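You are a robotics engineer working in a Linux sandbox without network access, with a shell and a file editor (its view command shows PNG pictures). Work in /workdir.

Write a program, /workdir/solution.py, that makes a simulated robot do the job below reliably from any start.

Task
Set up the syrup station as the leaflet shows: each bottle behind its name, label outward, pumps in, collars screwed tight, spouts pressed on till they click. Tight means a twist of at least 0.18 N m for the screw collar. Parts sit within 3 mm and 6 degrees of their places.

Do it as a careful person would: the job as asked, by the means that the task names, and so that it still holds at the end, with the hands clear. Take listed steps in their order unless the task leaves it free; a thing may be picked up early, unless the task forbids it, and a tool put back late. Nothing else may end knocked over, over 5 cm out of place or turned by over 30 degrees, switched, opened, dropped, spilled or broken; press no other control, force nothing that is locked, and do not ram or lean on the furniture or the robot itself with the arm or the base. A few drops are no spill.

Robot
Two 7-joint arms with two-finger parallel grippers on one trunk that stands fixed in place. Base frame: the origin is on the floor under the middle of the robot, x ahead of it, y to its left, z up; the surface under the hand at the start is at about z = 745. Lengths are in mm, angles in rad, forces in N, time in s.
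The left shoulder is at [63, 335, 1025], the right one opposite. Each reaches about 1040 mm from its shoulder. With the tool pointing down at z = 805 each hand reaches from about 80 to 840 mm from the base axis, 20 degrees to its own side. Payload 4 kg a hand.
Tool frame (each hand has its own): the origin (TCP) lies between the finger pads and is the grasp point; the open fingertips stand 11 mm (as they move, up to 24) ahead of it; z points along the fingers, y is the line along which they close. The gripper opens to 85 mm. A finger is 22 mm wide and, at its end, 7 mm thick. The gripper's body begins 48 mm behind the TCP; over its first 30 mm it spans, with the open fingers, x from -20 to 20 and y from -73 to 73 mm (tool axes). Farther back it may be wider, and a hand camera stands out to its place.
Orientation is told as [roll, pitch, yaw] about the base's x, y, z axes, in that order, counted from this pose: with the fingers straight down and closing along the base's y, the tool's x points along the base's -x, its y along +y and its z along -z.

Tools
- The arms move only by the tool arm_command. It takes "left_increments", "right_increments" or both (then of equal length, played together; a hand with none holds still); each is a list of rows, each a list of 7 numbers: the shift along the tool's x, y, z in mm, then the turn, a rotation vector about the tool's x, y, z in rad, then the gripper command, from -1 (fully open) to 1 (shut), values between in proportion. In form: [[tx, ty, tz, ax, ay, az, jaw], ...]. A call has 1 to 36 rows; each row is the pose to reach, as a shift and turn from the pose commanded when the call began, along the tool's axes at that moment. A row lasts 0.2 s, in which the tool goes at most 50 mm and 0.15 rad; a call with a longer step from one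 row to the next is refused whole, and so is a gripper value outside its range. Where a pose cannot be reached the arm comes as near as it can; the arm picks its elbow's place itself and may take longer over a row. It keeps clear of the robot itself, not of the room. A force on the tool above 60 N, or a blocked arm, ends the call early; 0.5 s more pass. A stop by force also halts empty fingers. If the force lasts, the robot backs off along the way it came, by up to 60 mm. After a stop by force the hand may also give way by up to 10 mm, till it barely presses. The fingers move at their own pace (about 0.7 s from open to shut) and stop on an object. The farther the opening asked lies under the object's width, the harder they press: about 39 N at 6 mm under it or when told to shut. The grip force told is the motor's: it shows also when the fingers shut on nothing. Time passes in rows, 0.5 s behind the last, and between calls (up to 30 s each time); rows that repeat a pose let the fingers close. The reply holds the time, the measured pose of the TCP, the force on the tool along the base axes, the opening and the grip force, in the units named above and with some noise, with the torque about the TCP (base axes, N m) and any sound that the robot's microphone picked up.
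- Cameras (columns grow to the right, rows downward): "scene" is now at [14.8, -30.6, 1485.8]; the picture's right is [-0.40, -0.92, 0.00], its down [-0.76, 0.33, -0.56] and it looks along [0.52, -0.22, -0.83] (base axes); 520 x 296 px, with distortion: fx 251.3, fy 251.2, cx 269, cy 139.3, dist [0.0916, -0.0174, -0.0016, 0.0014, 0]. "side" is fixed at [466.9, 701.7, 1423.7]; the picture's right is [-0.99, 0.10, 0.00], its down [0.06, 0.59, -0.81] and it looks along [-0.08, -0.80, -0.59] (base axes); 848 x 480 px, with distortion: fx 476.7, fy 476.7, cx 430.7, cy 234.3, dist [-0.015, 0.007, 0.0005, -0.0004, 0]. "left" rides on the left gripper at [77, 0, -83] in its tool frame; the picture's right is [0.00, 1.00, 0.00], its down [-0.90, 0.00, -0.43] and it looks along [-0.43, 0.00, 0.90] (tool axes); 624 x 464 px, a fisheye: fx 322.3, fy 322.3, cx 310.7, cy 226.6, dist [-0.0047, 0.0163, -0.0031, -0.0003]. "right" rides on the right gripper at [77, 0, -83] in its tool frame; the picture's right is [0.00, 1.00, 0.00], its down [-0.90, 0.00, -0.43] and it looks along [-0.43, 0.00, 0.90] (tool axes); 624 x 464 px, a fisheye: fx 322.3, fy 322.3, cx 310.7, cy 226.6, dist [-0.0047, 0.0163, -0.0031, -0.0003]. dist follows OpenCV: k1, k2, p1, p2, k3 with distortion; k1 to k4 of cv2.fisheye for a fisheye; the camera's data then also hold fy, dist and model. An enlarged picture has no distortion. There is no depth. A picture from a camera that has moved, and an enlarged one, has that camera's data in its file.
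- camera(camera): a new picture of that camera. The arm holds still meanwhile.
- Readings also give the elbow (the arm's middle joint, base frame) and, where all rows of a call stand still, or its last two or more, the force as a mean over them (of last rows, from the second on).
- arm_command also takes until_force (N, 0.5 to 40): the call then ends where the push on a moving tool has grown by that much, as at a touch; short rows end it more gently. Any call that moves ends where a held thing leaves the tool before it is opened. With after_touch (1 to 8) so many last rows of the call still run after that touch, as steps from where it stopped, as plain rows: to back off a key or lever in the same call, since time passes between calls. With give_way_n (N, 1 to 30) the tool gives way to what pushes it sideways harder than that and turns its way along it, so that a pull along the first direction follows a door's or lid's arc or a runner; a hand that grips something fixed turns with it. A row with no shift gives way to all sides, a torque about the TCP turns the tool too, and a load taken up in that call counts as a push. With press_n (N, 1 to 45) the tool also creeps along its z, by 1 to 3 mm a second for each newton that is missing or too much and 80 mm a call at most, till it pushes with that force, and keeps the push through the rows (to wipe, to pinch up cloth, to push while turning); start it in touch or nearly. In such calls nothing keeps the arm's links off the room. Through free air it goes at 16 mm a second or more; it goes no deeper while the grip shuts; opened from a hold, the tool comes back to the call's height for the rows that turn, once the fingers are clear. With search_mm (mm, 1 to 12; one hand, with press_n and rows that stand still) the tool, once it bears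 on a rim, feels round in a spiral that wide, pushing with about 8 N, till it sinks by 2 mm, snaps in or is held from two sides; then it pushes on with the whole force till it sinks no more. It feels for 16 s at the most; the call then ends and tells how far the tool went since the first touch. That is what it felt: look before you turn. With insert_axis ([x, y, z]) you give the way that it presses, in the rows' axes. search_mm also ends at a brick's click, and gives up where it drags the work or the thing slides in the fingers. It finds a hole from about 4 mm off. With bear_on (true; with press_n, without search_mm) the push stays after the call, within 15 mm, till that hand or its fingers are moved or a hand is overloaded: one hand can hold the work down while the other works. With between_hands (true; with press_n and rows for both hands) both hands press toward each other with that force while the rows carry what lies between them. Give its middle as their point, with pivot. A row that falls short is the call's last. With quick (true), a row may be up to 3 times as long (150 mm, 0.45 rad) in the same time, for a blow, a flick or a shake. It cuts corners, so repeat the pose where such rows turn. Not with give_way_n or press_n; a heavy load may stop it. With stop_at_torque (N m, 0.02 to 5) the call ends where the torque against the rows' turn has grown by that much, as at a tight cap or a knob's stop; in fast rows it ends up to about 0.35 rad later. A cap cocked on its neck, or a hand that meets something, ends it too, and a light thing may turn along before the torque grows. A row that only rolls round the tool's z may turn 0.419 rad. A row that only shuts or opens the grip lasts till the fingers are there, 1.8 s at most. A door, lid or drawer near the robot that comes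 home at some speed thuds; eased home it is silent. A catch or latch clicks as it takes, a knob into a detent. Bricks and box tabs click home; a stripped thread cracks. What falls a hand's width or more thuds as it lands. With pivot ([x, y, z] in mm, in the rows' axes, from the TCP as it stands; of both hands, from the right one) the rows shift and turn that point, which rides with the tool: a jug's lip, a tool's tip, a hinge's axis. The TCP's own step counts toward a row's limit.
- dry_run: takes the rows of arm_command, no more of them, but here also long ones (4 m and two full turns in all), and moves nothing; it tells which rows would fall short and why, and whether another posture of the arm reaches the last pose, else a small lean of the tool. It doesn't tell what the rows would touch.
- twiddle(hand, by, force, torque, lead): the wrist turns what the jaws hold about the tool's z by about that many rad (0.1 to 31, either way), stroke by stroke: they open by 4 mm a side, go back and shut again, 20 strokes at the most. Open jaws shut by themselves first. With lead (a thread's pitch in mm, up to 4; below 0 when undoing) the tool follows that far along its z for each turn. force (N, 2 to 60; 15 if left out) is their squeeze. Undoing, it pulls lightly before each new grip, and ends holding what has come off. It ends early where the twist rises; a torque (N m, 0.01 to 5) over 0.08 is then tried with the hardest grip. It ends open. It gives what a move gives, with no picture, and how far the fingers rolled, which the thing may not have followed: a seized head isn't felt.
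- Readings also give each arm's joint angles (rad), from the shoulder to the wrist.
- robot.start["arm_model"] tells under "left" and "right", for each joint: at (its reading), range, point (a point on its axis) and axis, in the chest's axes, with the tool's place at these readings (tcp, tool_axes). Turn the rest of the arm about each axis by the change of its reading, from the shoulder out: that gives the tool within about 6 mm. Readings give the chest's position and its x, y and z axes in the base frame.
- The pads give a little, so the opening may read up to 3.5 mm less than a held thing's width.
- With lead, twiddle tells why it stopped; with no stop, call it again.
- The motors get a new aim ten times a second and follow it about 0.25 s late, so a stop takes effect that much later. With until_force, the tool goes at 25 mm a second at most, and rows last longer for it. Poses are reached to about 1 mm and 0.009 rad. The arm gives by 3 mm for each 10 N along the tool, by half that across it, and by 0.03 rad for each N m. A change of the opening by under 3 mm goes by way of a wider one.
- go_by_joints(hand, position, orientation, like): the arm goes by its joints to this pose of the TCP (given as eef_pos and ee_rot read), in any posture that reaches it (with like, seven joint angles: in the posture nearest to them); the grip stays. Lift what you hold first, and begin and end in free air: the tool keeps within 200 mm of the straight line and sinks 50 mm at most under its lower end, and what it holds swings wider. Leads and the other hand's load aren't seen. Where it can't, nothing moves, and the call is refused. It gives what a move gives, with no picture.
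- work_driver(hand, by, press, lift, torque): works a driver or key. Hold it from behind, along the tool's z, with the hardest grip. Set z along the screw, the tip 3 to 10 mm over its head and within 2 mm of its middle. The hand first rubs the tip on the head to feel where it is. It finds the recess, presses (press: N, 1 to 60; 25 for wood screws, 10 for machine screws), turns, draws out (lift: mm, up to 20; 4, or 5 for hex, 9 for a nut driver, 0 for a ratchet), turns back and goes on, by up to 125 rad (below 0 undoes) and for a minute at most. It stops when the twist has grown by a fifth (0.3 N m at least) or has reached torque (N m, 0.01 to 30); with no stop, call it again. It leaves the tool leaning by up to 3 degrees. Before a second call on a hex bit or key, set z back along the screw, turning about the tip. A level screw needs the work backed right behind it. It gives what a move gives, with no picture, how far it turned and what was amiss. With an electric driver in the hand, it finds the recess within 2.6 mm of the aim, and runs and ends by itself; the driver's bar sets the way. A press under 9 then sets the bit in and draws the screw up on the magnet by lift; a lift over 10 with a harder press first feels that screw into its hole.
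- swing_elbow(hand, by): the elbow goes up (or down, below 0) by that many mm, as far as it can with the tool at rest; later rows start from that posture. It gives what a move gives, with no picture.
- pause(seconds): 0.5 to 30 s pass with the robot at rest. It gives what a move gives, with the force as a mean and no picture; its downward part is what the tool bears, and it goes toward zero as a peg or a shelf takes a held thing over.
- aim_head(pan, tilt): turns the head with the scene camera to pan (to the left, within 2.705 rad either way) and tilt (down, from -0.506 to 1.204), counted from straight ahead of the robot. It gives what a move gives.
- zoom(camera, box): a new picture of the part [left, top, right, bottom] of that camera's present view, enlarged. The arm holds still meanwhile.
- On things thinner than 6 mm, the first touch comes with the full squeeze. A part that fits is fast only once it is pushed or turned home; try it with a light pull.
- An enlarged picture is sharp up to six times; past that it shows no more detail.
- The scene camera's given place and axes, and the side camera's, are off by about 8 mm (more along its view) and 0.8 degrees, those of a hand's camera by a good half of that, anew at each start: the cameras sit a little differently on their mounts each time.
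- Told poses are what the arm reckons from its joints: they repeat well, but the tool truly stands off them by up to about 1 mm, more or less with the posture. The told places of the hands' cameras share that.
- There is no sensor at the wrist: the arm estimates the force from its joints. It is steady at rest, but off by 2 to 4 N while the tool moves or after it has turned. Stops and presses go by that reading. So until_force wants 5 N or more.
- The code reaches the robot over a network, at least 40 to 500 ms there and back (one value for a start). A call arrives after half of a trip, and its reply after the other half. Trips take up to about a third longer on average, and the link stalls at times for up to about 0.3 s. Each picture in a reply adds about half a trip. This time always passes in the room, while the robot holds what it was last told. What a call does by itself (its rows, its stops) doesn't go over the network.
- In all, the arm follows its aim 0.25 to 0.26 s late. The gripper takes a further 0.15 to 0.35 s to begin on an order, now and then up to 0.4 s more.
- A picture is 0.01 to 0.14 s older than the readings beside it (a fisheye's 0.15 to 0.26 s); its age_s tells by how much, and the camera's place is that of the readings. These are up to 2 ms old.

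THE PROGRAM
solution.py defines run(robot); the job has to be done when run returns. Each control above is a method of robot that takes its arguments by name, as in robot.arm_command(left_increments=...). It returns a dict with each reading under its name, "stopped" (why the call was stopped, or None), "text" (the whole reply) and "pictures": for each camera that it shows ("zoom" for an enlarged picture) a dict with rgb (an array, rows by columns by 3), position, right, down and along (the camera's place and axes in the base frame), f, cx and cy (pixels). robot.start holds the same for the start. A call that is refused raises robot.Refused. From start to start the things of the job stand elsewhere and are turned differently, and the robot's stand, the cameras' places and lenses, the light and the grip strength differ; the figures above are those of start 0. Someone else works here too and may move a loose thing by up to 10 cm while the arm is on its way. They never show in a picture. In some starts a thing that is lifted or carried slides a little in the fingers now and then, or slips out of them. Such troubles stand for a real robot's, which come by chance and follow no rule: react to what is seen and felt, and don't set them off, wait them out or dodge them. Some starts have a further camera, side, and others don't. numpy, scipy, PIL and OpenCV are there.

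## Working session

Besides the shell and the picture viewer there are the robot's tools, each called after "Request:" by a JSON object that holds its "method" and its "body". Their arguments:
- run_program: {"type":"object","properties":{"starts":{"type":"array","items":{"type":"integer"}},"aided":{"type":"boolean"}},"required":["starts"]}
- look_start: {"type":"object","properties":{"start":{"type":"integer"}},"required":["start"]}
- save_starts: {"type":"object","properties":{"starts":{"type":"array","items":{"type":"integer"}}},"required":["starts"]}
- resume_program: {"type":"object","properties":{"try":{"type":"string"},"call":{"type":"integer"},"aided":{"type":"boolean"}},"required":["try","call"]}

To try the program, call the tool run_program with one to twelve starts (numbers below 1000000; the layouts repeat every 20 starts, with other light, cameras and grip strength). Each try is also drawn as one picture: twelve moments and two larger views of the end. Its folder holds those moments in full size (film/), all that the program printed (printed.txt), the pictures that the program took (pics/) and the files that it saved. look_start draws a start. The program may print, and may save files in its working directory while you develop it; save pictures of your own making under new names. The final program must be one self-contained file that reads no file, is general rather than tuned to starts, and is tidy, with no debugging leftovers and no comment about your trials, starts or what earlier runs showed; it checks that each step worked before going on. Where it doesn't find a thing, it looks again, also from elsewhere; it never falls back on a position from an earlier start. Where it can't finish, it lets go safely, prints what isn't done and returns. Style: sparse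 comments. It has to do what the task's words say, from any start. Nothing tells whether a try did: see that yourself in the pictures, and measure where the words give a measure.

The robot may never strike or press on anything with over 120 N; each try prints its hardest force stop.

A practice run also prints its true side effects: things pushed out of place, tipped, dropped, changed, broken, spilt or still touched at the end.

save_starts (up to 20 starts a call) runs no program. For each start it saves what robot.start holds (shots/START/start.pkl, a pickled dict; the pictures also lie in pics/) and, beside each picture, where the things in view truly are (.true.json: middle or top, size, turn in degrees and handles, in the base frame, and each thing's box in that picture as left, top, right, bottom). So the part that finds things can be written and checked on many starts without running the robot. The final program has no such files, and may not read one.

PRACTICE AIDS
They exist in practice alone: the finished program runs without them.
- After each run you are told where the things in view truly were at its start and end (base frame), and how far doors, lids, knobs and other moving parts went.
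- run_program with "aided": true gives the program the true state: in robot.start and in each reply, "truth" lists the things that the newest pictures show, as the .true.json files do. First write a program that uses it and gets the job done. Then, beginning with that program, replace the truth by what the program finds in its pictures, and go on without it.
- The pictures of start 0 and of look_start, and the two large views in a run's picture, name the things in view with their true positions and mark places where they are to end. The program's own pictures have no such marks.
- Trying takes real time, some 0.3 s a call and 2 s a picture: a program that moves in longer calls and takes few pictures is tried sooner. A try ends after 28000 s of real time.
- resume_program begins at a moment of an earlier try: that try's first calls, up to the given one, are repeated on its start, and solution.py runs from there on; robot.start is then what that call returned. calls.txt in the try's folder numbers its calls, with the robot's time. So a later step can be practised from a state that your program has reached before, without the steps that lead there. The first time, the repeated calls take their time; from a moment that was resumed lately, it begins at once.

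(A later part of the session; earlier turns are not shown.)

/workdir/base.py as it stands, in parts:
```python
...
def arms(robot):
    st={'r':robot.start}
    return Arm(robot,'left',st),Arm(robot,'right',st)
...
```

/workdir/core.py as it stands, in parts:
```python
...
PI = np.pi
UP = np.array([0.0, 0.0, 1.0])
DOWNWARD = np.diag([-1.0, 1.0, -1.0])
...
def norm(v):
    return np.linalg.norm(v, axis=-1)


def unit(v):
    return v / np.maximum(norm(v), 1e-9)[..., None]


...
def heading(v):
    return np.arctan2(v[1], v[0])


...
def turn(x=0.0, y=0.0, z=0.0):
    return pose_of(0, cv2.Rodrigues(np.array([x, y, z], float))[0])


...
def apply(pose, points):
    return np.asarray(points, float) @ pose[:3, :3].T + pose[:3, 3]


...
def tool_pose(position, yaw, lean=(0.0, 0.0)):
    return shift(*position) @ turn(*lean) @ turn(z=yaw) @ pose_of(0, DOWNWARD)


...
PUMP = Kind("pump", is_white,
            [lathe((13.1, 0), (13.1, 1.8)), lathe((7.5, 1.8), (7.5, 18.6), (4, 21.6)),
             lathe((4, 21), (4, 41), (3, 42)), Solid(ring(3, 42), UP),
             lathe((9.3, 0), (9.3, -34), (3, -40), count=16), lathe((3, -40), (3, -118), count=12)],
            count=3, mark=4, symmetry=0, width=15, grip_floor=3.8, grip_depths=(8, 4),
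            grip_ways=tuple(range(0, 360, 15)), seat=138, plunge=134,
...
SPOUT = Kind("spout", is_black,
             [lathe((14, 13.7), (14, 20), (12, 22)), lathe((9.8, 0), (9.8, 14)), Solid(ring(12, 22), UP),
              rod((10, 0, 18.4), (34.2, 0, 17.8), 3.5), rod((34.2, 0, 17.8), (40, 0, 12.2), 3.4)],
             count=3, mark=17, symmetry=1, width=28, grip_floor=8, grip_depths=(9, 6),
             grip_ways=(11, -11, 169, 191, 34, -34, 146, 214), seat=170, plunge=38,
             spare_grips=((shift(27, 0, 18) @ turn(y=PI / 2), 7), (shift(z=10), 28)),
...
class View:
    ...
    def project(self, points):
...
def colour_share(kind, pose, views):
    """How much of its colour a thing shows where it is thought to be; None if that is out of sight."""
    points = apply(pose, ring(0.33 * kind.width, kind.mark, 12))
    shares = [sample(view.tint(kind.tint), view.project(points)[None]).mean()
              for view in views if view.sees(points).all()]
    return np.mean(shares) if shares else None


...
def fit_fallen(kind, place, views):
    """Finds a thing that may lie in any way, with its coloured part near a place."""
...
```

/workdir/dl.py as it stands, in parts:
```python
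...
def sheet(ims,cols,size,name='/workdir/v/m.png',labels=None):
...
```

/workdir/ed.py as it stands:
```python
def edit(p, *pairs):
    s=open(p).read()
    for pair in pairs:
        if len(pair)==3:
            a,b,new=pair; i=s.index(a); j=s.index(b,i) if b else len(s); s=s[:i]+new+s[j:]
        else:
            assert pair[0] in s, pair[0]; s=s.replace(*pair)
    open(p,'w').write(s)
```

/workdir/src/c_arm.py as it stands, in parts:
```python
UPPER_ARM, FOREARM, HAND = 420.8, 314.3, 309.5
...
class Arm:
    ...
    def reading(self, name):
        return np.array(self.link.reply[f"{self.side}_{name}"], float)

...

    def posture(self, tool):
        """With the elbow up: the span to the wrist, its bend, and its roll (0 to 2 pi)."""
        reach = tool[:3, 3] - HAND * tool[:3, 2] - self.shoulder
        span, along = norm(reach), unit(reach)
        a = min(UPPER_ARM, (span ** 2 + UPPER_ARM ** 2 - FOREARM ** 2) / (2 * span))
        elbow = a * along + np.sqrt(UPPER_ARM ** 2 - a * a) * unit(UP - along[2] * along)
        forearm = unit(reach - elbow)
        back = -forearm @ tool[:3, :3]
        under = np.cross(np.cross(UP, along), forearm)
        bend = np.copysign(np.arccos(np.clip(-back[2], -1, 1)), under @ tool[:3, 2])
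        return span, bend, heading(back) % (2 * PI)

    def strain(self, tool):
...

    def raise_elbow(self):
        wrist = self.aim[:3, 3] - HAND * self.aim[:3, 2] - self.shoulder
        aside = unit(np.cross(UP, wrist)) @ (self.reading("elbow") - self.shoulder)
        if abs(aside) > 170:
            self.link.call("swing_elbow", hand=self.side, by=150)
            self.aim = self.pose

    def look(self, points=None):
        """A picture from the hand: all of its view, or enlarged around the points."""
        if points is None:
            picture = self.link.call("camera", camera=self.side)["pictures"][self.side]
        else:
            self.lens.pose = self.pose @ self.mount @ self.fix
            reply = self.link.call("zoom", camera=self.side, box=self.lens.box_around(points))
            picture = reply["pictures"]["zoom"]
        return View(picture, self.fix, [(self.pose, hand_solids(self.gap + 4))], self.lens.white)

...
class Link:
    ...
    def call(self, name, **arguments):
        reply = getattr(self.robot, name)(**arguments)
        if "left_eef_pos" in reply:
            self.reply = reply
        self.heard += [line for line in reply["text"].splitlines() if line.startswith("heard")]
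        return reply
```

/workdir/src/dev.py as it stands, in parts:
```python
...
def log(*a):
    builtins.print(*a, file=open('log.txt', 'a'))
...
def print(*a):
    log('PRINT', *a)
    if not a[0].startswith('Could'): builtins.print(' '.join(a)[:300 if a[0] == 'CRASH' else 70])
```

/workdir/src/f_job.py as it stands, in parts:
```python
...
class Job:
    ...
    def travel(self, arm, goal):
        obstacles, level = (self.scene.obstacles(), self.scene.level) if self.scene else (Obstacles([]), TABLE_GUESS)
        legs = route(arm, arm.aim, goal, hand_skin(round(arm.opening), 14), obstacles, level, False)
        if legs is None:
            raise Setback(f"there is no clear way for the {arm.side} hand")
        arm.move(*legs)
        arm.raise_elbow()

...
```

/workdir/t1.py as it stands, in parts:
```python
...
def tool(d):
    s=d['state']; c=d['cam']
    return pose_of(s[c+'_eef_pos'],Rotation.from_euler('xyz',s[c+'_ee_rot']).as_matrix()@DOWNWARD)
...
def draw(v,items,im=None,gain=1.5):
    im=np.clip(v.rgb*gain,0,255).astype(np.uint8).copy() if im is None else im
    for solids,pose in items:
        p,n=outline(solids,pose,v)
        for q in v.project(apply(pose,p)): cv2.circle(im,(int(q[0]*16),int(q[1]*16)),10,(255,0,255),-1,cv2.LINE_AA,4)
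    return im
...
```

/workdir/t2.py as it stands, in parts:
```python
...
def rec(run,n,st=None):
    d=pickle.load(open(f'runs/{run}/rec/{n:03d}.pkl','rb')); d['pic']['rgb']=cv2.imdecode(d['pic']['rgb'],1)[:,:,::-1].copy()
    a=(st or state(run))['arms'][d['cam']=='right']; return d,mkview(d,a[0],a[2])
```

View /workdir/v/m.png

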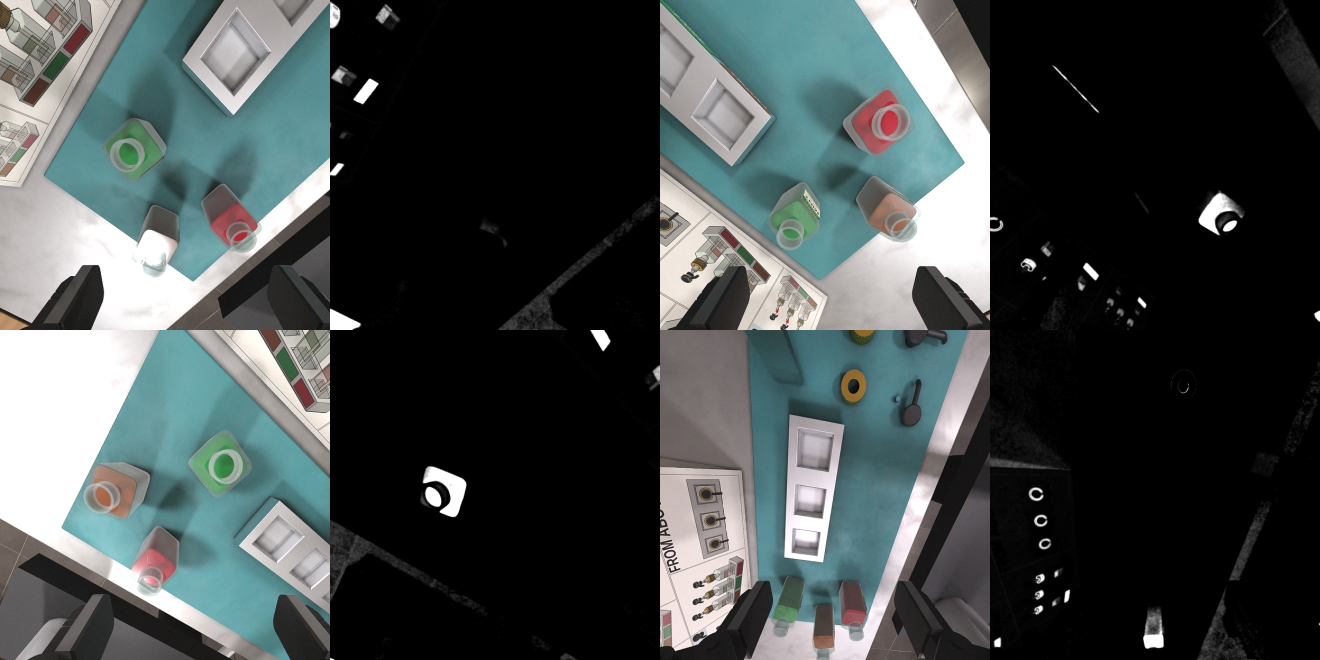

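```bash
cd /workdir; sed -n '/INJECT/,$p' runs/017_start45/log.txt | grep -v -E "near#.* 0\.[0-4]. moved.*(err \[ *-?[0-9]{2})|PRINT" | head -60 | cut -c1-170; echo; sed -n '/INJECT/,$p' runs/017_start47/log.txt | grep -E "fallen|INJ|hunt" | head -24 | cut -c1-170;  ./cl 017_start42 272 291 | cut -c1-110
```

```text
INJECT drop pump [-50.21 114.08 273.42]
#132-141 t281 install (((pump 0) (pump 1) (pump 2))) SETBACK injected slip
#141-143 t284 put_down ()  cpu 0.0
     fallen#150 pump 0.48 [558.4  64.9 728.4]/120 err [ -7.  159.  -19.8] yaw -0.0 tilt 85
     fallen#150 pump 0.55 [556.8 120.3 760. ]/110 err [ -6.8 145.7   5.9] yaw 0.0 tilt 85
     fallen#150 pump 0.64 [545.6  70.7 774.5]/101 err [-14.2  95.   14.9] yaw -0.0 tilt 85
     fallen#150 pump 0.40 [778.2 182.  797.2]/86 err [198.6 207.5  27.8] yaw 0.0 tilt 85
     fallen#150 pump 0.37 [805.6   7.2 879.9]/40 err [215.3  66.8  83.7] yaw 0.0 tilt 85
     fallen#150 pump 0.81 [528.9 -60.6 770.6]/86 err [0.8 1.4 0.7] yaw -0.0 tilt 85
     fallen#150 pump 0.74 [531.2 -60.5 770.7]/85 err [3.1 1.4 0.7] yaw 0.0 tilt 85
     fallen#150 pump 0.80 [528.9 -60.5 770.5]/86 err [0.8 1.4 0.6] yaw -0.0 tilt 85
     fallen#157 pump 0.39 [493.8 -31.9 784.7]/148 err [-67.7  48.5  50. ] yaw -0.0 tilt 85
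     fallen#157 pump 0.37 [557.4 -34.3 790.2]/142 err [-10.8  49.8  53.3] yaw -0.0 tilt 85
     fallen#157 pump 0.83 [529.1 -60.3 770.1]/84 err [ 0.9  1.4 -0.7] yaw 0.0 tilt 85
     fallen#157 pump 0.36 [495.8  97.7 797.9]/80 err [-71.2 121.3  24.5] yaw -0.0 tilt 85
     fallen#157 pump 0.83 [529.4 -60.3 770.6]/85 err [1.3 1.4 0.6] yaw 0.0 tilt 85
     fallen#157 pump 0.56 [565.  111.4 762.4]/107 err [ -1.8 136.1   6.7] yaw 0.0 tilt 85
     fallen#166 pump 0.32 [496.  184.6 788.6]/167 err [-67.  253.6  58.6] yaw -0.0 tilt 85
     fallen#166 pump 0.31 [555.4 106.7 849.3]/27 err [ -6.6 184.2  48.3] yaw -0.0 tilt 85
     fallen#166 pump 0.37 [502.5  47.6 885.5]/31 err [-68.7 127.7  86.1] yaw -0.0 tilt 85
     fallen#166 pump 0.61 [715.  180.7 763.5]/82 err [152.8 279.1  -9.1] yaw -0.0 tilt 85
     found#166 pump [715.  180.7 763.5]/82 err [152.8 279.1  -9.1] yaw -0.0 tilt 85
     fallen#172 pump 0.37 [735.7 288.6 800.7]/64 err [164.4 315.9  16.9] yaw 0.0 tilt 85
#166-172 t443 survey (pump[715. 181. 763.])  cpu 11.7
#143-172 t443 hunt ((pump))  cpu 212.5
#172-172 t443 plan (pump[715. 181. 763.] ((0 [524.7 155.8 894.9]/0))) -> (r [15.9  0.  21.9]/110 15 [  0. -80. 138.]/0) cpu 0.4
#172-177 t467 take (pump[715. 181. 764.] r [15.9  0.  21.9]/110 15) SETBACK the pump is no longer where it was
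#143-177 t467 install (((pump 0) (pump 1) (pump 2))) SETBACK the pump is no longer where it was
     fallen#185 pump 0.60 [752.  445.  789.2]/80 err [180.8 468.9  15.8] yaw -0.0 tilt 85
     fallen#185 pump 0.36 [546.6 182.7 748. ]/180 err [-19.5 243.5  19. ] yaw 0.0 tilt 85
     fallen#185 pump 0.37 [754.6 229.  768.2]/19 err [194.2 301.  -34.7] yaw -0.0 tilt 85
     fallen#185 pump 0.35 [761.  257.8 808.4]/167 err [191.3 311.1  78.4] yaw -0.0 tilt 85
     fallen#185 pump 0.34 [805.8 420.9 707.7]/160 err [237.6 469.3 -23.5] yaw -0.0 tilt 85
     fallen#185 pump 0.43 [789.1  -7.5 873.8]/33 err [202.7  57.6  75. ] yaw -0.0 tilt 85
     fallen#185 pump 0.30 [779.9 379.4 788.2]/128 err [199.7 414.2  44.8] yaw -0.0 tilt 85
     fallen#185 pump 0.28 [881.4 234.1 887.2]/8 err [310.2 296.2  82.6] yaw 0.0 tilt 85
     fallen#193 pump 0.40 [494.2 -33.6 787.1]/151 err [-69.1  45.6  53.4] yaw -0.0 tilt 85
     fallen#193 pump 0.36 [554.4 -34.7 786.4]/126 err [-8.9 57.  41.7] yaw -0.0 tilt 85
     fallen#193 pump 0.85 [529.4 -60.1 769.9]/84 err [ 1.2  1.7 -0.9] yaw 0.0 tilt 85
     fallen#193 pump 0.51 [504.5  21.1 764.6]/148 err [-64.4 101.9  29.9] yaw 0.0 tilt 85
     fallen#193 pump 0.85 [529.4 -60.1 770. ]/84 err [ 1.2  1.6 -0.8] yaw 0.0 tilt 85
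     fallen#193 pump 0.60 [564.6 137.6 765.1]/104 err [ -1.9 161.7   7.5] yaw 0.0 tilt 85
     fallen#201 pump 0.31 [493.  183.8 785.4]/165 err [-67.3 252.7  55.1] yaw -0.0 tilt 85
     fallen#201 pump 0.33 [558.4 173.6 780.6]/169 err [-14.  231.2  50.9] yaw 0.0 tilt 85
     fallen#201 pump 0.31 [503.5  73.6 891.5]/17 err [-68.3 144.3  88.3] yaw -0.0 tilt 85
     fallen#201 pump 0.52 [735.1 360.9 741.4]/95 err [164.7 384.3 -22.3] yaw -0.0 tilt 85
     fallen#201 pump 0.61 [710.  194.2 770.3]/77 err [150.  291.8  -5. ] yaw -0.0 tilt 85
     found#201 pump [710.  194.2 770.3]/77 err [150.  291.8  -5. ] yaw -0.0 tilt 85
     fallen#207 pump 0.32 [719.3 121.6 760.5]/89 err [155.2 220.6  -7.1] yaw -0.0 tilt 85
#201-207 t632 survey (pump[710. 194. 770.])  cpu 12.1
#177-207 t632 hunt ((pump))  cpu 217.9
#207-207 t632 plan (pump[710. 194. 770.] ((0 [524.7 155.8 894.9]/0))) -> (l [-15.9   0.   21.9]/110 15 [  0. -80. 138.]/0) cpu 0.4
#207-211 t649 take (pump[710. 194. 770.] l [-15.9   0.   21.9]/110 15) SETBACK the pump is no longer where it was
#177-211 t649 install (((pump 0) (pump 1) (pump 2))) SETBACK the pump is no longer where it was
     fallen#218 pump 0.46 [735.2 297.2 790.7]/71 err [164.3 322.5  11.5] yaw -0.0 tilt 85
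     fallen#218 pump 0.52 [751.6 445.8 784.6]/82 err [180.4 469.5  12.6] yaw -0.0 tilt 85
     fallen#218 pump 0.27 [517.5 182.2 781.8]/69 err [-83.8 247.    1.2] yaw 0.0 tilt 85
     fallen#218 pump 0.38 [747.4 216.  826.7]/17 err [187.7 286.1  23.3] yaw -0.0 tilt 85
     fallen#218 pump 0.38 [753.5 270.7 773.1]/158 err [188.6 317.7  41.4] yaw 0.0 tilt 85
     fallen#218 pump 0.46 [795.  -14.2 849.4]/46 err [202.8  54.4  56. ] yaw 0.0 tilt 85

INJECT drop spout [ 39.49   7.33 155.1 ]
     fallen#325 spou 0.55 [ 486.  -130.1  799.5]/104 err [10.2  2.4 -1.4] yaw -160.0 tilt 66
     fallen#325 spou 0.48 [514.3 -50.4 796.9]/93 err [50.9 68.9 -0.9] yaw -178.8 tilt 66
     fallen#325 spou 0.51 [ 412.3 -353.5  781. ]/121 err [-2.3  1.8  2.8] yaw -23.4 tilt 0
     fallen#331 spou 0.53 [ 407.2 -426.1  783.5]/151 err [-0.7 -1.   3.8] yaw 2.9 tilt 0
     fallen#331 spou 0.64 [ 271.8 -192.8  762.9]/120 err [-188.7  -49.   -29.8] yaw -87.3 tilt 66
     fallen#337 spou 0.56 [ 263.2 -185.4  743. ]/100 err [-194.2  -41.4  -38.3] yaw -94.2 tilt 66
#318-337 t732 hunt ((spou))  cpu 128.7
#353-353 t778 hunt ((spou))  cpu 0.0
#369-369 t806 hunt ((spou))  cpu 0.0
#369-369 t806 hunt ((spou))  cpu 0.0
#369-369 t806 hunt ((spou))  cpu 0.0
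#369-369 t806 hunt ((spou))  cpu 0.0
#369-369 t806 hunt ((spou))  cpu 0.0
#369-369 t806 hunt ((spou))  cpu 0.0
#369-369 t806 hunt ((spou))  cpu 0.0
#369-369 t806 hunt ((spou))  cpu 0.0
272 r t 521.1  p [474.8 -5.5 994.7] y-2.36 F [-0.7 -0.3 -0.7] Tz -0.05 gap 36.0 41.4 q7 -0.058 [hardest press 
273 r t 525.5 {U12} p [475.2 -5.0 918.1] y-2.358 F [1.0 1.0 -0.2] Tz -0.08 gap 36.0 41.6 q7 -0.086 [hardest pr
274 r t 526.7  p [474.6 -5.1 924.5] y-2.358 F [1.2 1.6 0.5] Tz 0.01 gap 36.0 41.9 q7 -0.087 [hardest press of 
276 r t 528.4  p [476.0 -6.3 924.9] y-2.369 F [1.3 0.7 -0.1] Tz -0.07 gap 36.0 42.1 q7 -0.091 [hardest press o
277 r t 529.9 {U12} p [475.1 -5.6 918.0] y-2.361 F [-1.0 -0.2 0.7] Tz 0.05 gap 36.0 41.8 q7 -0.093 [hardest pr
278 r t 531.0  p [475.9 -6.1 924.8] y-2.361 F [0.0 -1.3 -0.5] Tz -0.01 gap 36.0 40.9 q7 -0.087 [hardest press 
280 r t 532.7  p [474.1 -5.1 924.6] y-2.361 F [-0.4 -0.4 -0.7] Tz 0.09 gap 36.0 41.2 q7 -0.103 [hardest press 
281 r t 534.2 {U12} p [474.7 -4.8 922.1] y-2.363 F [-0.8 -0.7 1.8] Tz -0.11 gap 36.0 41.6 q7 -0.106 [hardest p
282 r t 535.3  p [474.0 -4.7 928.2] y-2.354 F [-1.0 0.0 0.6] Tz -0.17 gap 36.0 41.8 q7 -0.086 [hardest press o
284 r t 537.0  p [472.2 -5.0 927.7] y-2.354 F [-0.5 -0.3 0.7] Tz -0.06 gap 36.0 41.9 q7 -0.089 [hardest press 
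285 r t 538.8 {U12} p [472.9 -5.2 920.9] y-2.365 F [-0.7 0.6 1.0] Tz -0.01 gap 36.0 41.7 q7 -0.105 [hardest pr
286 r t 539.8  p [472.5 -4.0 927.4] y-2.356 F [-1.1 0.7 0.8] Tz -0.06 gap 36.0 41.3 q7 -0.089 [hardest press o
288 r t 541.5  p [472.5 -6.2 927.6] y-2.356 F [-0.1 0.0 1.3] Tz 0.19 gap 36.0 41.5 q7 -0.087 [hardest press of
289 r t 543.4 {U12} p [472.9 -6.2 911.7] y-2.356 F [0.0 -1.5 9.5] Tz -0.29 gap 36.0 41.9 q7 -0.098 [hardest pr
290 r t 545.0  p [472.9 -6.3 911.7] y-2.356 F [0.9 0.6 -1.1] Tz -0.26 gap 47.9 0.2 q7 -0.096 [hardest press of
291 r t 547.0  p [466.8 -10.1 985.5] y-2.356 F [-0.1 -0.8 0.2] Tz -0.27 gap 47.9 0.1 q7 -0.065 [hardest press 
```

```bash
cd /workdir; sed -n '/INJECT/,$p' runs/017_start47/log.txt | grep -E "found|plan|relay|PRINT" | head -14 | cut -c1-170; echo; for r in runs/01[67]*; do echo -n "$(basename $r): "; grep -E " insert \(" $r/log.txt | sed -E 's/^#([0-9]+)-([0-9]+).*/\1 \2/' | awk '{printf "%d ", int(($2-$1)/4)}'; echo; done; sed -n '/#239-248/,+6p' runs/017_start48/log.txt | cut -c1-170;  ./cl 017_start48 240 248 | cut -c1-150; grep -A12 INJECT runs/017_start48/log.txt | cut -c1-150
```

```text
PRINT Could not fit the spout of the caramel bottle: injected slip.
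     found#331 spou [ 271.8 -192.8  762.9]/120 err [-188.7  -49.   -29.8] yaw -87.3 tilt 66
#337-337 t732 plan (spou[ 263. -185.  743.] ((0 [524.9 -45.8 926.5]/0)))  cpu 0.1
#337-337 t732 plan (spou[ 263. -185.  743.] ((0 [ 524.2 -125.8  926.5]/0)))  cpu 0.1
#337-337 t732 plan (spou[ 263. -185.  743.] ((0 [ 523.5 -205.8  926.5]/0)))  cpu 0.1
#337-337 t732 plan (spou[ 398. -356.  757.] ((0 [524.9 -45.8 926.5]/0))) -> (r [ 0.   0.  31.5]/180 28 [ -0. -80. 170.]/0) cpu 0.2
#353-353 t778 plan (spou[ 263. -185.  743.] ((0 [ 524.2 -125.8  926.5]/0)))  cpu 0.1
#353-353 t778 plan (spou[ 263. -185.  743.] ((0 [ 523.5 -205.8  926.5]/0)))  cpu 0.1
#353-353 t778 plan (spou[ 409. -432.  757.] ((0 [ 524.2 -125.8  926.5]/0))) -> (r [ 0.   0.  31.5]/180 28 [  0.   0. 170.]/0) cpu 0.1
#369-369 t806 plan (spou[ 263. -185.  743.] ((0 [ 523.5 -205.8  926.5]/0)))  cpu 0.1
#369-369 t806 plan (spou[ 263. -185.  743.] ((0.00 [398.5 153.7 756.5]/0) (0.00 [399.4 150.4 756.5]/0) (0.00 [401.9 148.  756.5]/0) (0.00 [405.2 147.1 756.5]/0) (0.00 [40
#369-369 t806 relay (spou[ 263. -185.  743.] [ 523.5 -205.8  926.5]/0) -> False cpu 2.7
PRINT Could not fit the spout of the raspberry bottle: it cannot be reached.
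#369-369 t806 plan (spou[ 263. -185.  743.] ((0 [ 523.5 -205.8  926.5]/0)))  cpu 0.2

016_start13: 1 1 1 1 1 1 1 1 
016_start18: 1 1 1 1 1 1 1 1 1 1 1 1 
016_start2: 1 1 1 1 1 1 4 1 1 1 1 1 
016_start21: 1 2 1 1 1 1 1 1 4 1 1 1 
016_start23: 1 1 1 1 1 1 1 1 1 1 1 1 
016_start25: 1 1 2 1 1 1 3 3 4 1 1 1 
016_start28: 1 1 1 1 1 4 1 1 1 1 1 1 
016_start4: 1 1 1 1 1 1 1 1 1 1 1 1 
017_start40: 1 1 1 1 1 1 1 1 1 1 1 1 
017_start41: 1 1 1 1 1 1 1 1 1 1 1 1 
017_start42: 1 1 1 1 1 1 3 1 5 1 1 1 
017_start43: 1 1 1 1 1 1 1 1 1 1 1 1 1 
017_start44: 1 1 1 1 1 1 1 1 1 1 16 16 16 
017_start45: 1 1 1 1 1 
017_start46: 1 1 1 1 1 1 1 1 
017_start47: 1 1 1 1 1 1 1 1 1 1 1 
017_start48: 1 1 1 1 1 1 1 1 5 1 1 1 
#239-248 t472 take (coll[ 524. -249.  757.] r [ 0.   0.  24.8]/180 36) SETBACK the fingers did not close on the collar
#239-248 t472 install (((coll 2))) SETBACK the fingers did not close on the collar
PRINT Could not fit the collar of the raspberry bottle: the fingers did not close on the collar.
     found#251 coll [ 591.8 -204.9  757. ]/0 err [-0.2 -0.9  0. ] yaw -0.0 tilt 0
#248-251 t476 hunt ((coll))  cpu 0.3
#251-251 t476 plan (coll[ 592. -205.  757.] ((0 [573.3  -5.8 888.5]/0))) -> (l [-7.2 -0.  27.3]/150 36 [  0.   80.  131.5]/0) cpu 0.5
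     near#255 coll 0.93 moved [-5.2 -1.6  0. ] err [-0.9 -1.4 -0.7] yaw -0.0 tilt 0
240 l t 457.0  p [240.0 495.1 1065.8] y1.597 F [-1.7 -0.5 -2.8] Tz -0.21 gap 48.0 0.0 q7 2.311
241 r t 460.6  p [523.7 -249.5 861.9] y2.342 F [-1.6 -2.9 1.3] Tz -0.04 gap 26.2 0.0 q7 -0.899
242 r t 462.1  p [523.7 -249.6 862.1] y2.342 F [-1.2 -2.8 1.1] Tz -0.07 gap 48.3 0.0 q7 -0.899
245 r t 467.2 {U12} p [524.1 -248.7 781.2] y2.422 F [-0.5 3.3 -0.9] Tz 0.11 gap 48.3 0.0 q7 -0.822
246 r t 468.9  p [523.8 -248.9 781.5] y2.42 F [0.6 2.4 -0.4] Tz 0.1 gap 0.0 18.0 q7 -0.824
247 r t 470.4  p [523.8 -248.9 781.4] y2.42 F [0.5 2.5 -0.5] Tz 0.09 gap 48.3 0.0 q7 -0.824
248 r t 472.3  p [524.2 -249.2 861.8] y2.42 F [-0.9 0.8 0.5] Tz -0.02 gap 48.3 0.0 q7 -0.834
INJECT drop mint bottle [ -12.09 -109.7    54.2 ]
#64-78 t158 install (((mint 1) (cara 0))) SETBACK injected slip
PRINT Could not fit the mint bottle: injected slip.
     held#80 mint 0.67 [  1.1   1.5 108.1] d [ 1.1  0.6 17.8] [-0.1  1.   0. ] err [-1.8 -1.3 -0.4] yaw -0.0 tilt 3
     held#82 mint 0.86 [  4.7   2.  108. ] d [ 3.6  0.6 -0.1] [-0.4  2.1 -0. ] err [-1.4 -0.7 -0.7] yaw 0.0 tilt 2
#78-82 t166 carry ([454.6 252.1 800.3]/0)  cpu 0.9
#78-85 t172 put_down ()  cpu 1.9
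     found#88 mint [458.5 250.9 756.3]/0 err [-0.5 -1.1 -0.7] yaw -0.5 tilt 0
#85-88 t176 hunt ((mint cara))  cpu 0.4
     near#90 mint 0.81 moved [-0.6  0.4  0. ] err [-1.2 -0.7 -0.7] yaw 0.1 tilt 0
     print#90 read_label [nan, nan, nan, 0.002]
     near#92 mint 0.82 moved [ 0.9 -1.2  0. ] err [-0.3 -1.9 -0.7] yaw -0.3 tilt 0
     print#92 read_label [nan, 0.002, nan, nan]
```

```bash
cd /workdir; python - <<'E'
from ed import edit
edit('src/c_arm.py',
('''    def posture(self, tool):
        """With the elbow up: the span to the wrist, its bend, and its roll (0 to 2 pi)."""
        reach = tool[:3, 3] - HAND * tool[:3, 2] - self.shoulder
        span, along = norm(reach), unit(reach)
        a = min(UPPER_ARM, (span ** 2 + UPPER_ARM ** 2 - FOREARM ** 2) / (2 * span))
        elbow = a * along + np.sqrt(UPPER_ARM ** 2 - a * a) * unit(UP - along[2] * along)
        forearm = unit(reach - elbow)
        back = -forearm @ tool[:3, :3]
        under = np.cross(np.cross(UP, along), forearm)
        bend = np.copysign(np.arccos(np.clip(-back[2], -1, 1)), under @ tool[:3, 2])
        return span, bend, heading(back) % (2 * PI)
''','''    def limbs(self, tool):
        """The upper arm and the forearm as vectors, with the elbow straight up."""
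        reach = tool[:3, 3] - HAND * tool[:3, 2] - self.shoulder
        span, along = norm(reach), unit(reach)
        a = min(UPPER_ARM, (span ** 2 + UPPER_ARM ** 2 - FOREARM ** 2) / (2 * span))
        upper = a * along + np.sqrt(UPPER_ARM ** 2 - a * a) * unit(UP - along[2] * along)
        return upper, reach - upper

    def posture(self, tool):
        """The span from shoulder to wrist, the wrist's bend, and its roll (0 to 2 pi)."""
        upper, fore = self.limbs(tool)
        back = -unit(fore) @ tool[:3, :3]
        under = np.cross(np.cross(UP, upper + fore), fore)
        bend = np.copysign(np.arccos(np.clip(-back[2], -1, 1)), under @ tool[:3, 2])
        return norm(upper + fore), bend, heading(back) % (2 * PI)
'''),
('    def raise_elbow(self)','    def look(self','''    def unwind(self, goal):
        """Goes to a pose by the joints, ending with the elbow straight up, from where rows let it drift."""
        (upper, fore), (_, bend, roll) = self.limbs(goal), self.posture(goal)
        bearing = heading(upper + fore)
        first, second = (np.arctan2(x, z) for x, _, z in apply(turn(z=-bearing), [upper, fore]))
        like = np.array([-self.outward * bearing, first, 0, second - first, 0, bend, self.outward * (PI - roll)])
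        angles = Rotation.from_matrix(goal[:3, :3] @ DOWNWARD).as_euler("xyz")
        with suppress(self.link.robot.Refused):
            self.link.call("go_by_joints", hand=self.side, position=goal[:3, 3].tolist(),
                           orientation=angles.tolist(), like=like.tolist())
            self.aim = self.pose

'''))
E
cat > src/x_j.py <<'E'
def dev_run(tap):
    job = Job(tap)
    def show(a, w): log(w, a.side, tap.last['time'], a.reading('eef_pos'), a.reading('joint angles'), a.reading('elbow'), tap.last['text'][-200:].split('\n')[-1] if w == 'u' else '')
    for a in job.arms:
        show(a, 's'); a.unwind(tool_pose(a.rest, 1.6)); show(a, 'u')
    for a, pts in ((job.arms[1], [(480, 75, 1010), (560, -250, 1000), (400, -430, 1010), (430, 80, 1010)]), (job.arms[0], [(480, -100, 1010), (500, 350, 1000)])):
        for p in pts:
            g = tool_pose(p, heading(np.array(p) - a.shoulder) + 3.5)
            job.travel(a, g); show(a, 't')
            if p[0] != 560: a.unwind(g); show(a, 'u')
        a.unwind(tool_pose(a.rest, 1.6)); show(a, 'u')
E
sed -i '/arm.raise_elbow()/d' src/f_job.py; ./mk dev src/x_j.py
```

```text
1619 core.py
```

Request:
{"method": "run_program", "body": {"starts": [42], "aided": true}}

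```text
start 42: the program ran to its end; ended at 59 s after 17 calls; force stops 0; side effects: none; picture: runs/018_start42/film.png
truly, at the start (base frame, mm): caramel syrup bottle middle [408.0, 369.0, 822.0], turned -76.0 degrees; syrup pump middle [525.0, -120.0, 845.0], turned -90.0 degrees; mint syrup bottle middle [496.0, 294.0, 822.0], turned -102.0 degrees; syrup pump middle [525.0, -175.0, 845.0], turned -90.0 degrees; raspberry syrup bottle middle [357.0, 284.0, 822.0], turned -95.0 degrees; syrup pump middle [525.0, -230.0, 845.0], turned -90.0 degrees; screw collar middle [430.0, -95.0, 766.0], turned -90.0 degrees; pump spout middle [337.0, -90.0, 768.0], turned 2.0 degrees; screw collar middle [430.0, -163.0, 766.0], turned -90.0 degrees; pump spout middle [345.0, -163.0, 768.0], turned -90.0 degrees; screw collar middle [430.0, -231.0, 766.0], turned -90.0 degrees; pump spout middle [345.0, -231.0, 768.0], turned -90.0 degrees; syrup station leaflet middle [703.0, 257.0, 878.0], turned -89.0 degrees; syrup caddy middle [475.0, 75.0, 775.0], turned -90.0 degrees; teal parts board middle [435.0, 75.0, 814.0], turned -90.0 degrees
truly, at the end (base frame, mm): caramel syrup bottle middle [408.0, 369.0, 822.0], turned -76.0 degrees; syrup pump middle [525.0, -120.0, 845.0], turned -90.0 degrees; mint syrup bottle middle [496.0, 294.0, 822.0], turned -102.0 degrees; syrup pump middle [525.0, -175.0, 845.0], turned -90.0 degrees; raspberry syrup bottle middle [357.0, 284.0, 822.0], turned -95.0 degrees; syrup pump middle [525.0, -230.0, 845.0], turned -90.0 degrees; screw collar middle [430.0, -95.0, 766.0], turned -90.0 degrees; pump spout middle [337.0, -90.0, 768.0], turned 2.0 degrees; screw collar middle [430.0, -163.0, 766.0],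 turned -90.0 degrees; pump spout middle [345.0, -163.0, 768.0], turned -90.0 degrees; screw collar middle [430.0, -231.0, 766.0], turned -90.0 degrees; pump spout middle [345.0, -231.0, 768.0], turned -90.0 degrees
```

```bash
cd /workdir; cat runs/018_start42/log.txt | cut -c1-220; grep go_by runs/018_start42/calls.log | sed -E 's/\{.*\}//' | cut -c1-330 | head -5
```

```text
/workdir/runs/018_start42
s left 0.0 [ 487.6  240.3 1043.7] [-0.1   0.35 -0.43  1.48  0.15  1.35  2.8 ] [ 200.1  350.  1421. ] 
u left 4.1 [ 239.6  390.3 1065. ] [-0.37 -0.29 -0.03  2.03 -0.01  1.4   1.89] [ -54.   291.8 1428.1] head pan, tilt: [0.113, 1.183]
s right 4.1 [ 493.6 -227.5 1052.7] [-0.41  0.52 -1.05  1.41  0.45  1.47  2.5 ] [ 245.  -419.  1391.9] 
u right 15.7 [ 240.  -390.3 1065.2] [-0.33 -0.29  0.    2.03  0.    1.4  -1.22] [ -55.9 -297.2 1427.8] head pan, tilt: [0.113, 1.183]
t right 21.0 [ 481.    75.3 1009.7] [ 0.51  0.78 -0.63  0.94  0.43  1.54  0.12] [ 318.1 -193.  1328.1] 
u right 23.4 [ 479.9   75.4 1009.9] [ 0.76  0.7  -0.02  0.96  0.01  1.49  0.36] [ 261.  -148.1 1347. ] head pan, tilt: [0.113, 1.183]
t right 26.2 [ 559.  -251.4  999.6] [ 0.24  0.5   0.14  1.35 -0.07  1.3   0.43] [ 258.  -287.9 1393.9] 
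t right 28.5 [ 398.6 -430.2 1009.4] [-0.02  0.15  0.31  1.83 -0.05  1.17  0.43] [ 124.1 -337.1 1440.9] 
u right 30.2 [ 399.9 -430.3 1010.1] [-0.27  0.15  0.02  1.81 -0.    1.18  0.38] [ 120. -352. 1441.] head pan, tilt: [0.113, 1.183]
t right 33.8 [ 428.3   80.7 1009.5] [ 0.63  0.65 -0.42  1.11  0.25  1.44  0.19] [ 267.9 -184.8 1361. ] 
u right 35.8 [ 429.7   80.3 1009.6] [ 0.82  0.61 -0.03  1.11  0.02  1.41  0.35] [ 229.1 -155.9 1369.3] head pan, tilt: [0.113, 1.183]
u right 41.4 [ 239.3 -389.8 1065.6] [-0.29 -0.29  0.03  2.03  0.01  1.4  -1.22] [ -57.9 -301.  1428.1] head pan, tilt: [0.113, 1.183]
t left 45.5 [ 479.  -101.  1010.2] [ 0.68  0.77 -0.3   0.85  0.21  1.54 -0.47] [ 291.   150.2 1326.9] 
u left 47.1 [ 479.2 -100.6 1010. ] [ 0.79  0.75 -0.01  0.86  0.01  1.53 -0.36] [ 264.9  129.  1332.1] head pan, tilt: [0.113, 1.183]
t left 50.5 [499.8 350.9 998.5] [ 0.13  0.36  0.26  1.58 -0.1   1.21 -0.25] [ 208.   316.2 1418. ] 
u left 52.1 [ 499.9  350.3 1000.2] [-0.04  0.35  0.01  1.57 -0.    1.22 -0.34] [ 205.1  341.  1419.1] head pan, tilt: [0.113, 1.183]
u left 59.3 [ 239.9  389.7 1064.5] [-0.32 -0.29  0.01  2.03  0.    1.4   1.86] [ -55.9  297.  1428.1] head pan, tilt: [0.113, 1.183]
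END t 59.3 calls 17 cpu 0.756122113 MB 115
3 go_by_joints l t 4.1  p [239.6, 390.3, 1065.0] r [0.0, 0.0, 1.602] F [5.0, 0.2, -2.4] Tz -0.16 gap 85.0 0.0 el [-54.0, 291.8, 1428.1] q7 1.885 
4 go_by_joints r t 15.7  p [240.0, -390.3, 1065.2] r [0.0, 0.001, 1.602] F [0.3, 3.0, -0.4] Tz 0.06 gap 85.0 0.0 el [-55.9, -297.2, 1427.8] q7 -1.215 
6 go_by_joints r t 23.4  p [479.9, 75.4, 1009.9] r [0.0, -0.001, -2.009] F [0.0, 2.7, -1.1] Tz 0.18 gap 85.0 0.1 el [261.0, -148.1, 1347.0] q7 0.361 
9 go_by_joints r t 30.2  p [399.9, -430.3, 1010.1] r [0.0, 0.0, -3.058] F [0.6, 2.8, -1.1] Tz 0.25 gap 85.0 0.0 el [120.0, -352.0, 1441.0] q7 0.379 
11 go_by_joints r t 35.8  p [429.7, 80.3, 1009.6] r [0.0, -0.002, -1.945] F [0.5, 2.4, 0.2] Tz 0.16 gap 85.0 0.0 el [229.1, -155.9, 1369.3] q7 0.351 
```

```bash
cd /workdir; ls runs/017_start45/rec | awk -F. '$1>140 && $1<160' | tr '\n' ' ';  ls runs/017_start47/rec | awk -F. '$1>316 && $1<340' | tr '\n' ' '; cat > t19.py <<'E'
from t2 import *
ims=[]
for run,ns,kind,place in (('017_start45',(146,148,150),PUMP,[531,-60,770]),('017_start47',(321,323,325),SPOUT,[478,-130,790])):
    V=[rec(run,n)[1] for n in ns]; place=np.array(place,float)
    s,p=fit_fallen(kind,place,V); print(s,[colour_share(kind,p,[v]) for v in V])
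    for v in V:
        c=v.project(place).astype(int); im=draw(v,[(kind.solids,p)],gain=2); ims.append(np.pad(im,((200,200),(200,200),(0,0)))[c[1]+70:c[1]+330,c[0]+70:c[0]+330]); print(v.size)
sheet(ims,3,400)
E
python t19.py
```

```text
146.pkl 148.pkl 150.pkl 152.pkl 155.pkl 157.pkl 321.pkl 323.pkl 325.pkl 327.pkl 329.pkl 331.pkl 333.pkl 335.pkl 337.pkl 0.800807990962009 [np.float32(0.3705182), np.float32(0.2574769), np.float32(0.22123007)]
[624 624]
[624 624]
[624 624]
0.756467706840872 [np.float32(1.0), np.float32(0.91525096), np.float32(0.98739105)]
[624 624]
[624 624]
[624 624]
```

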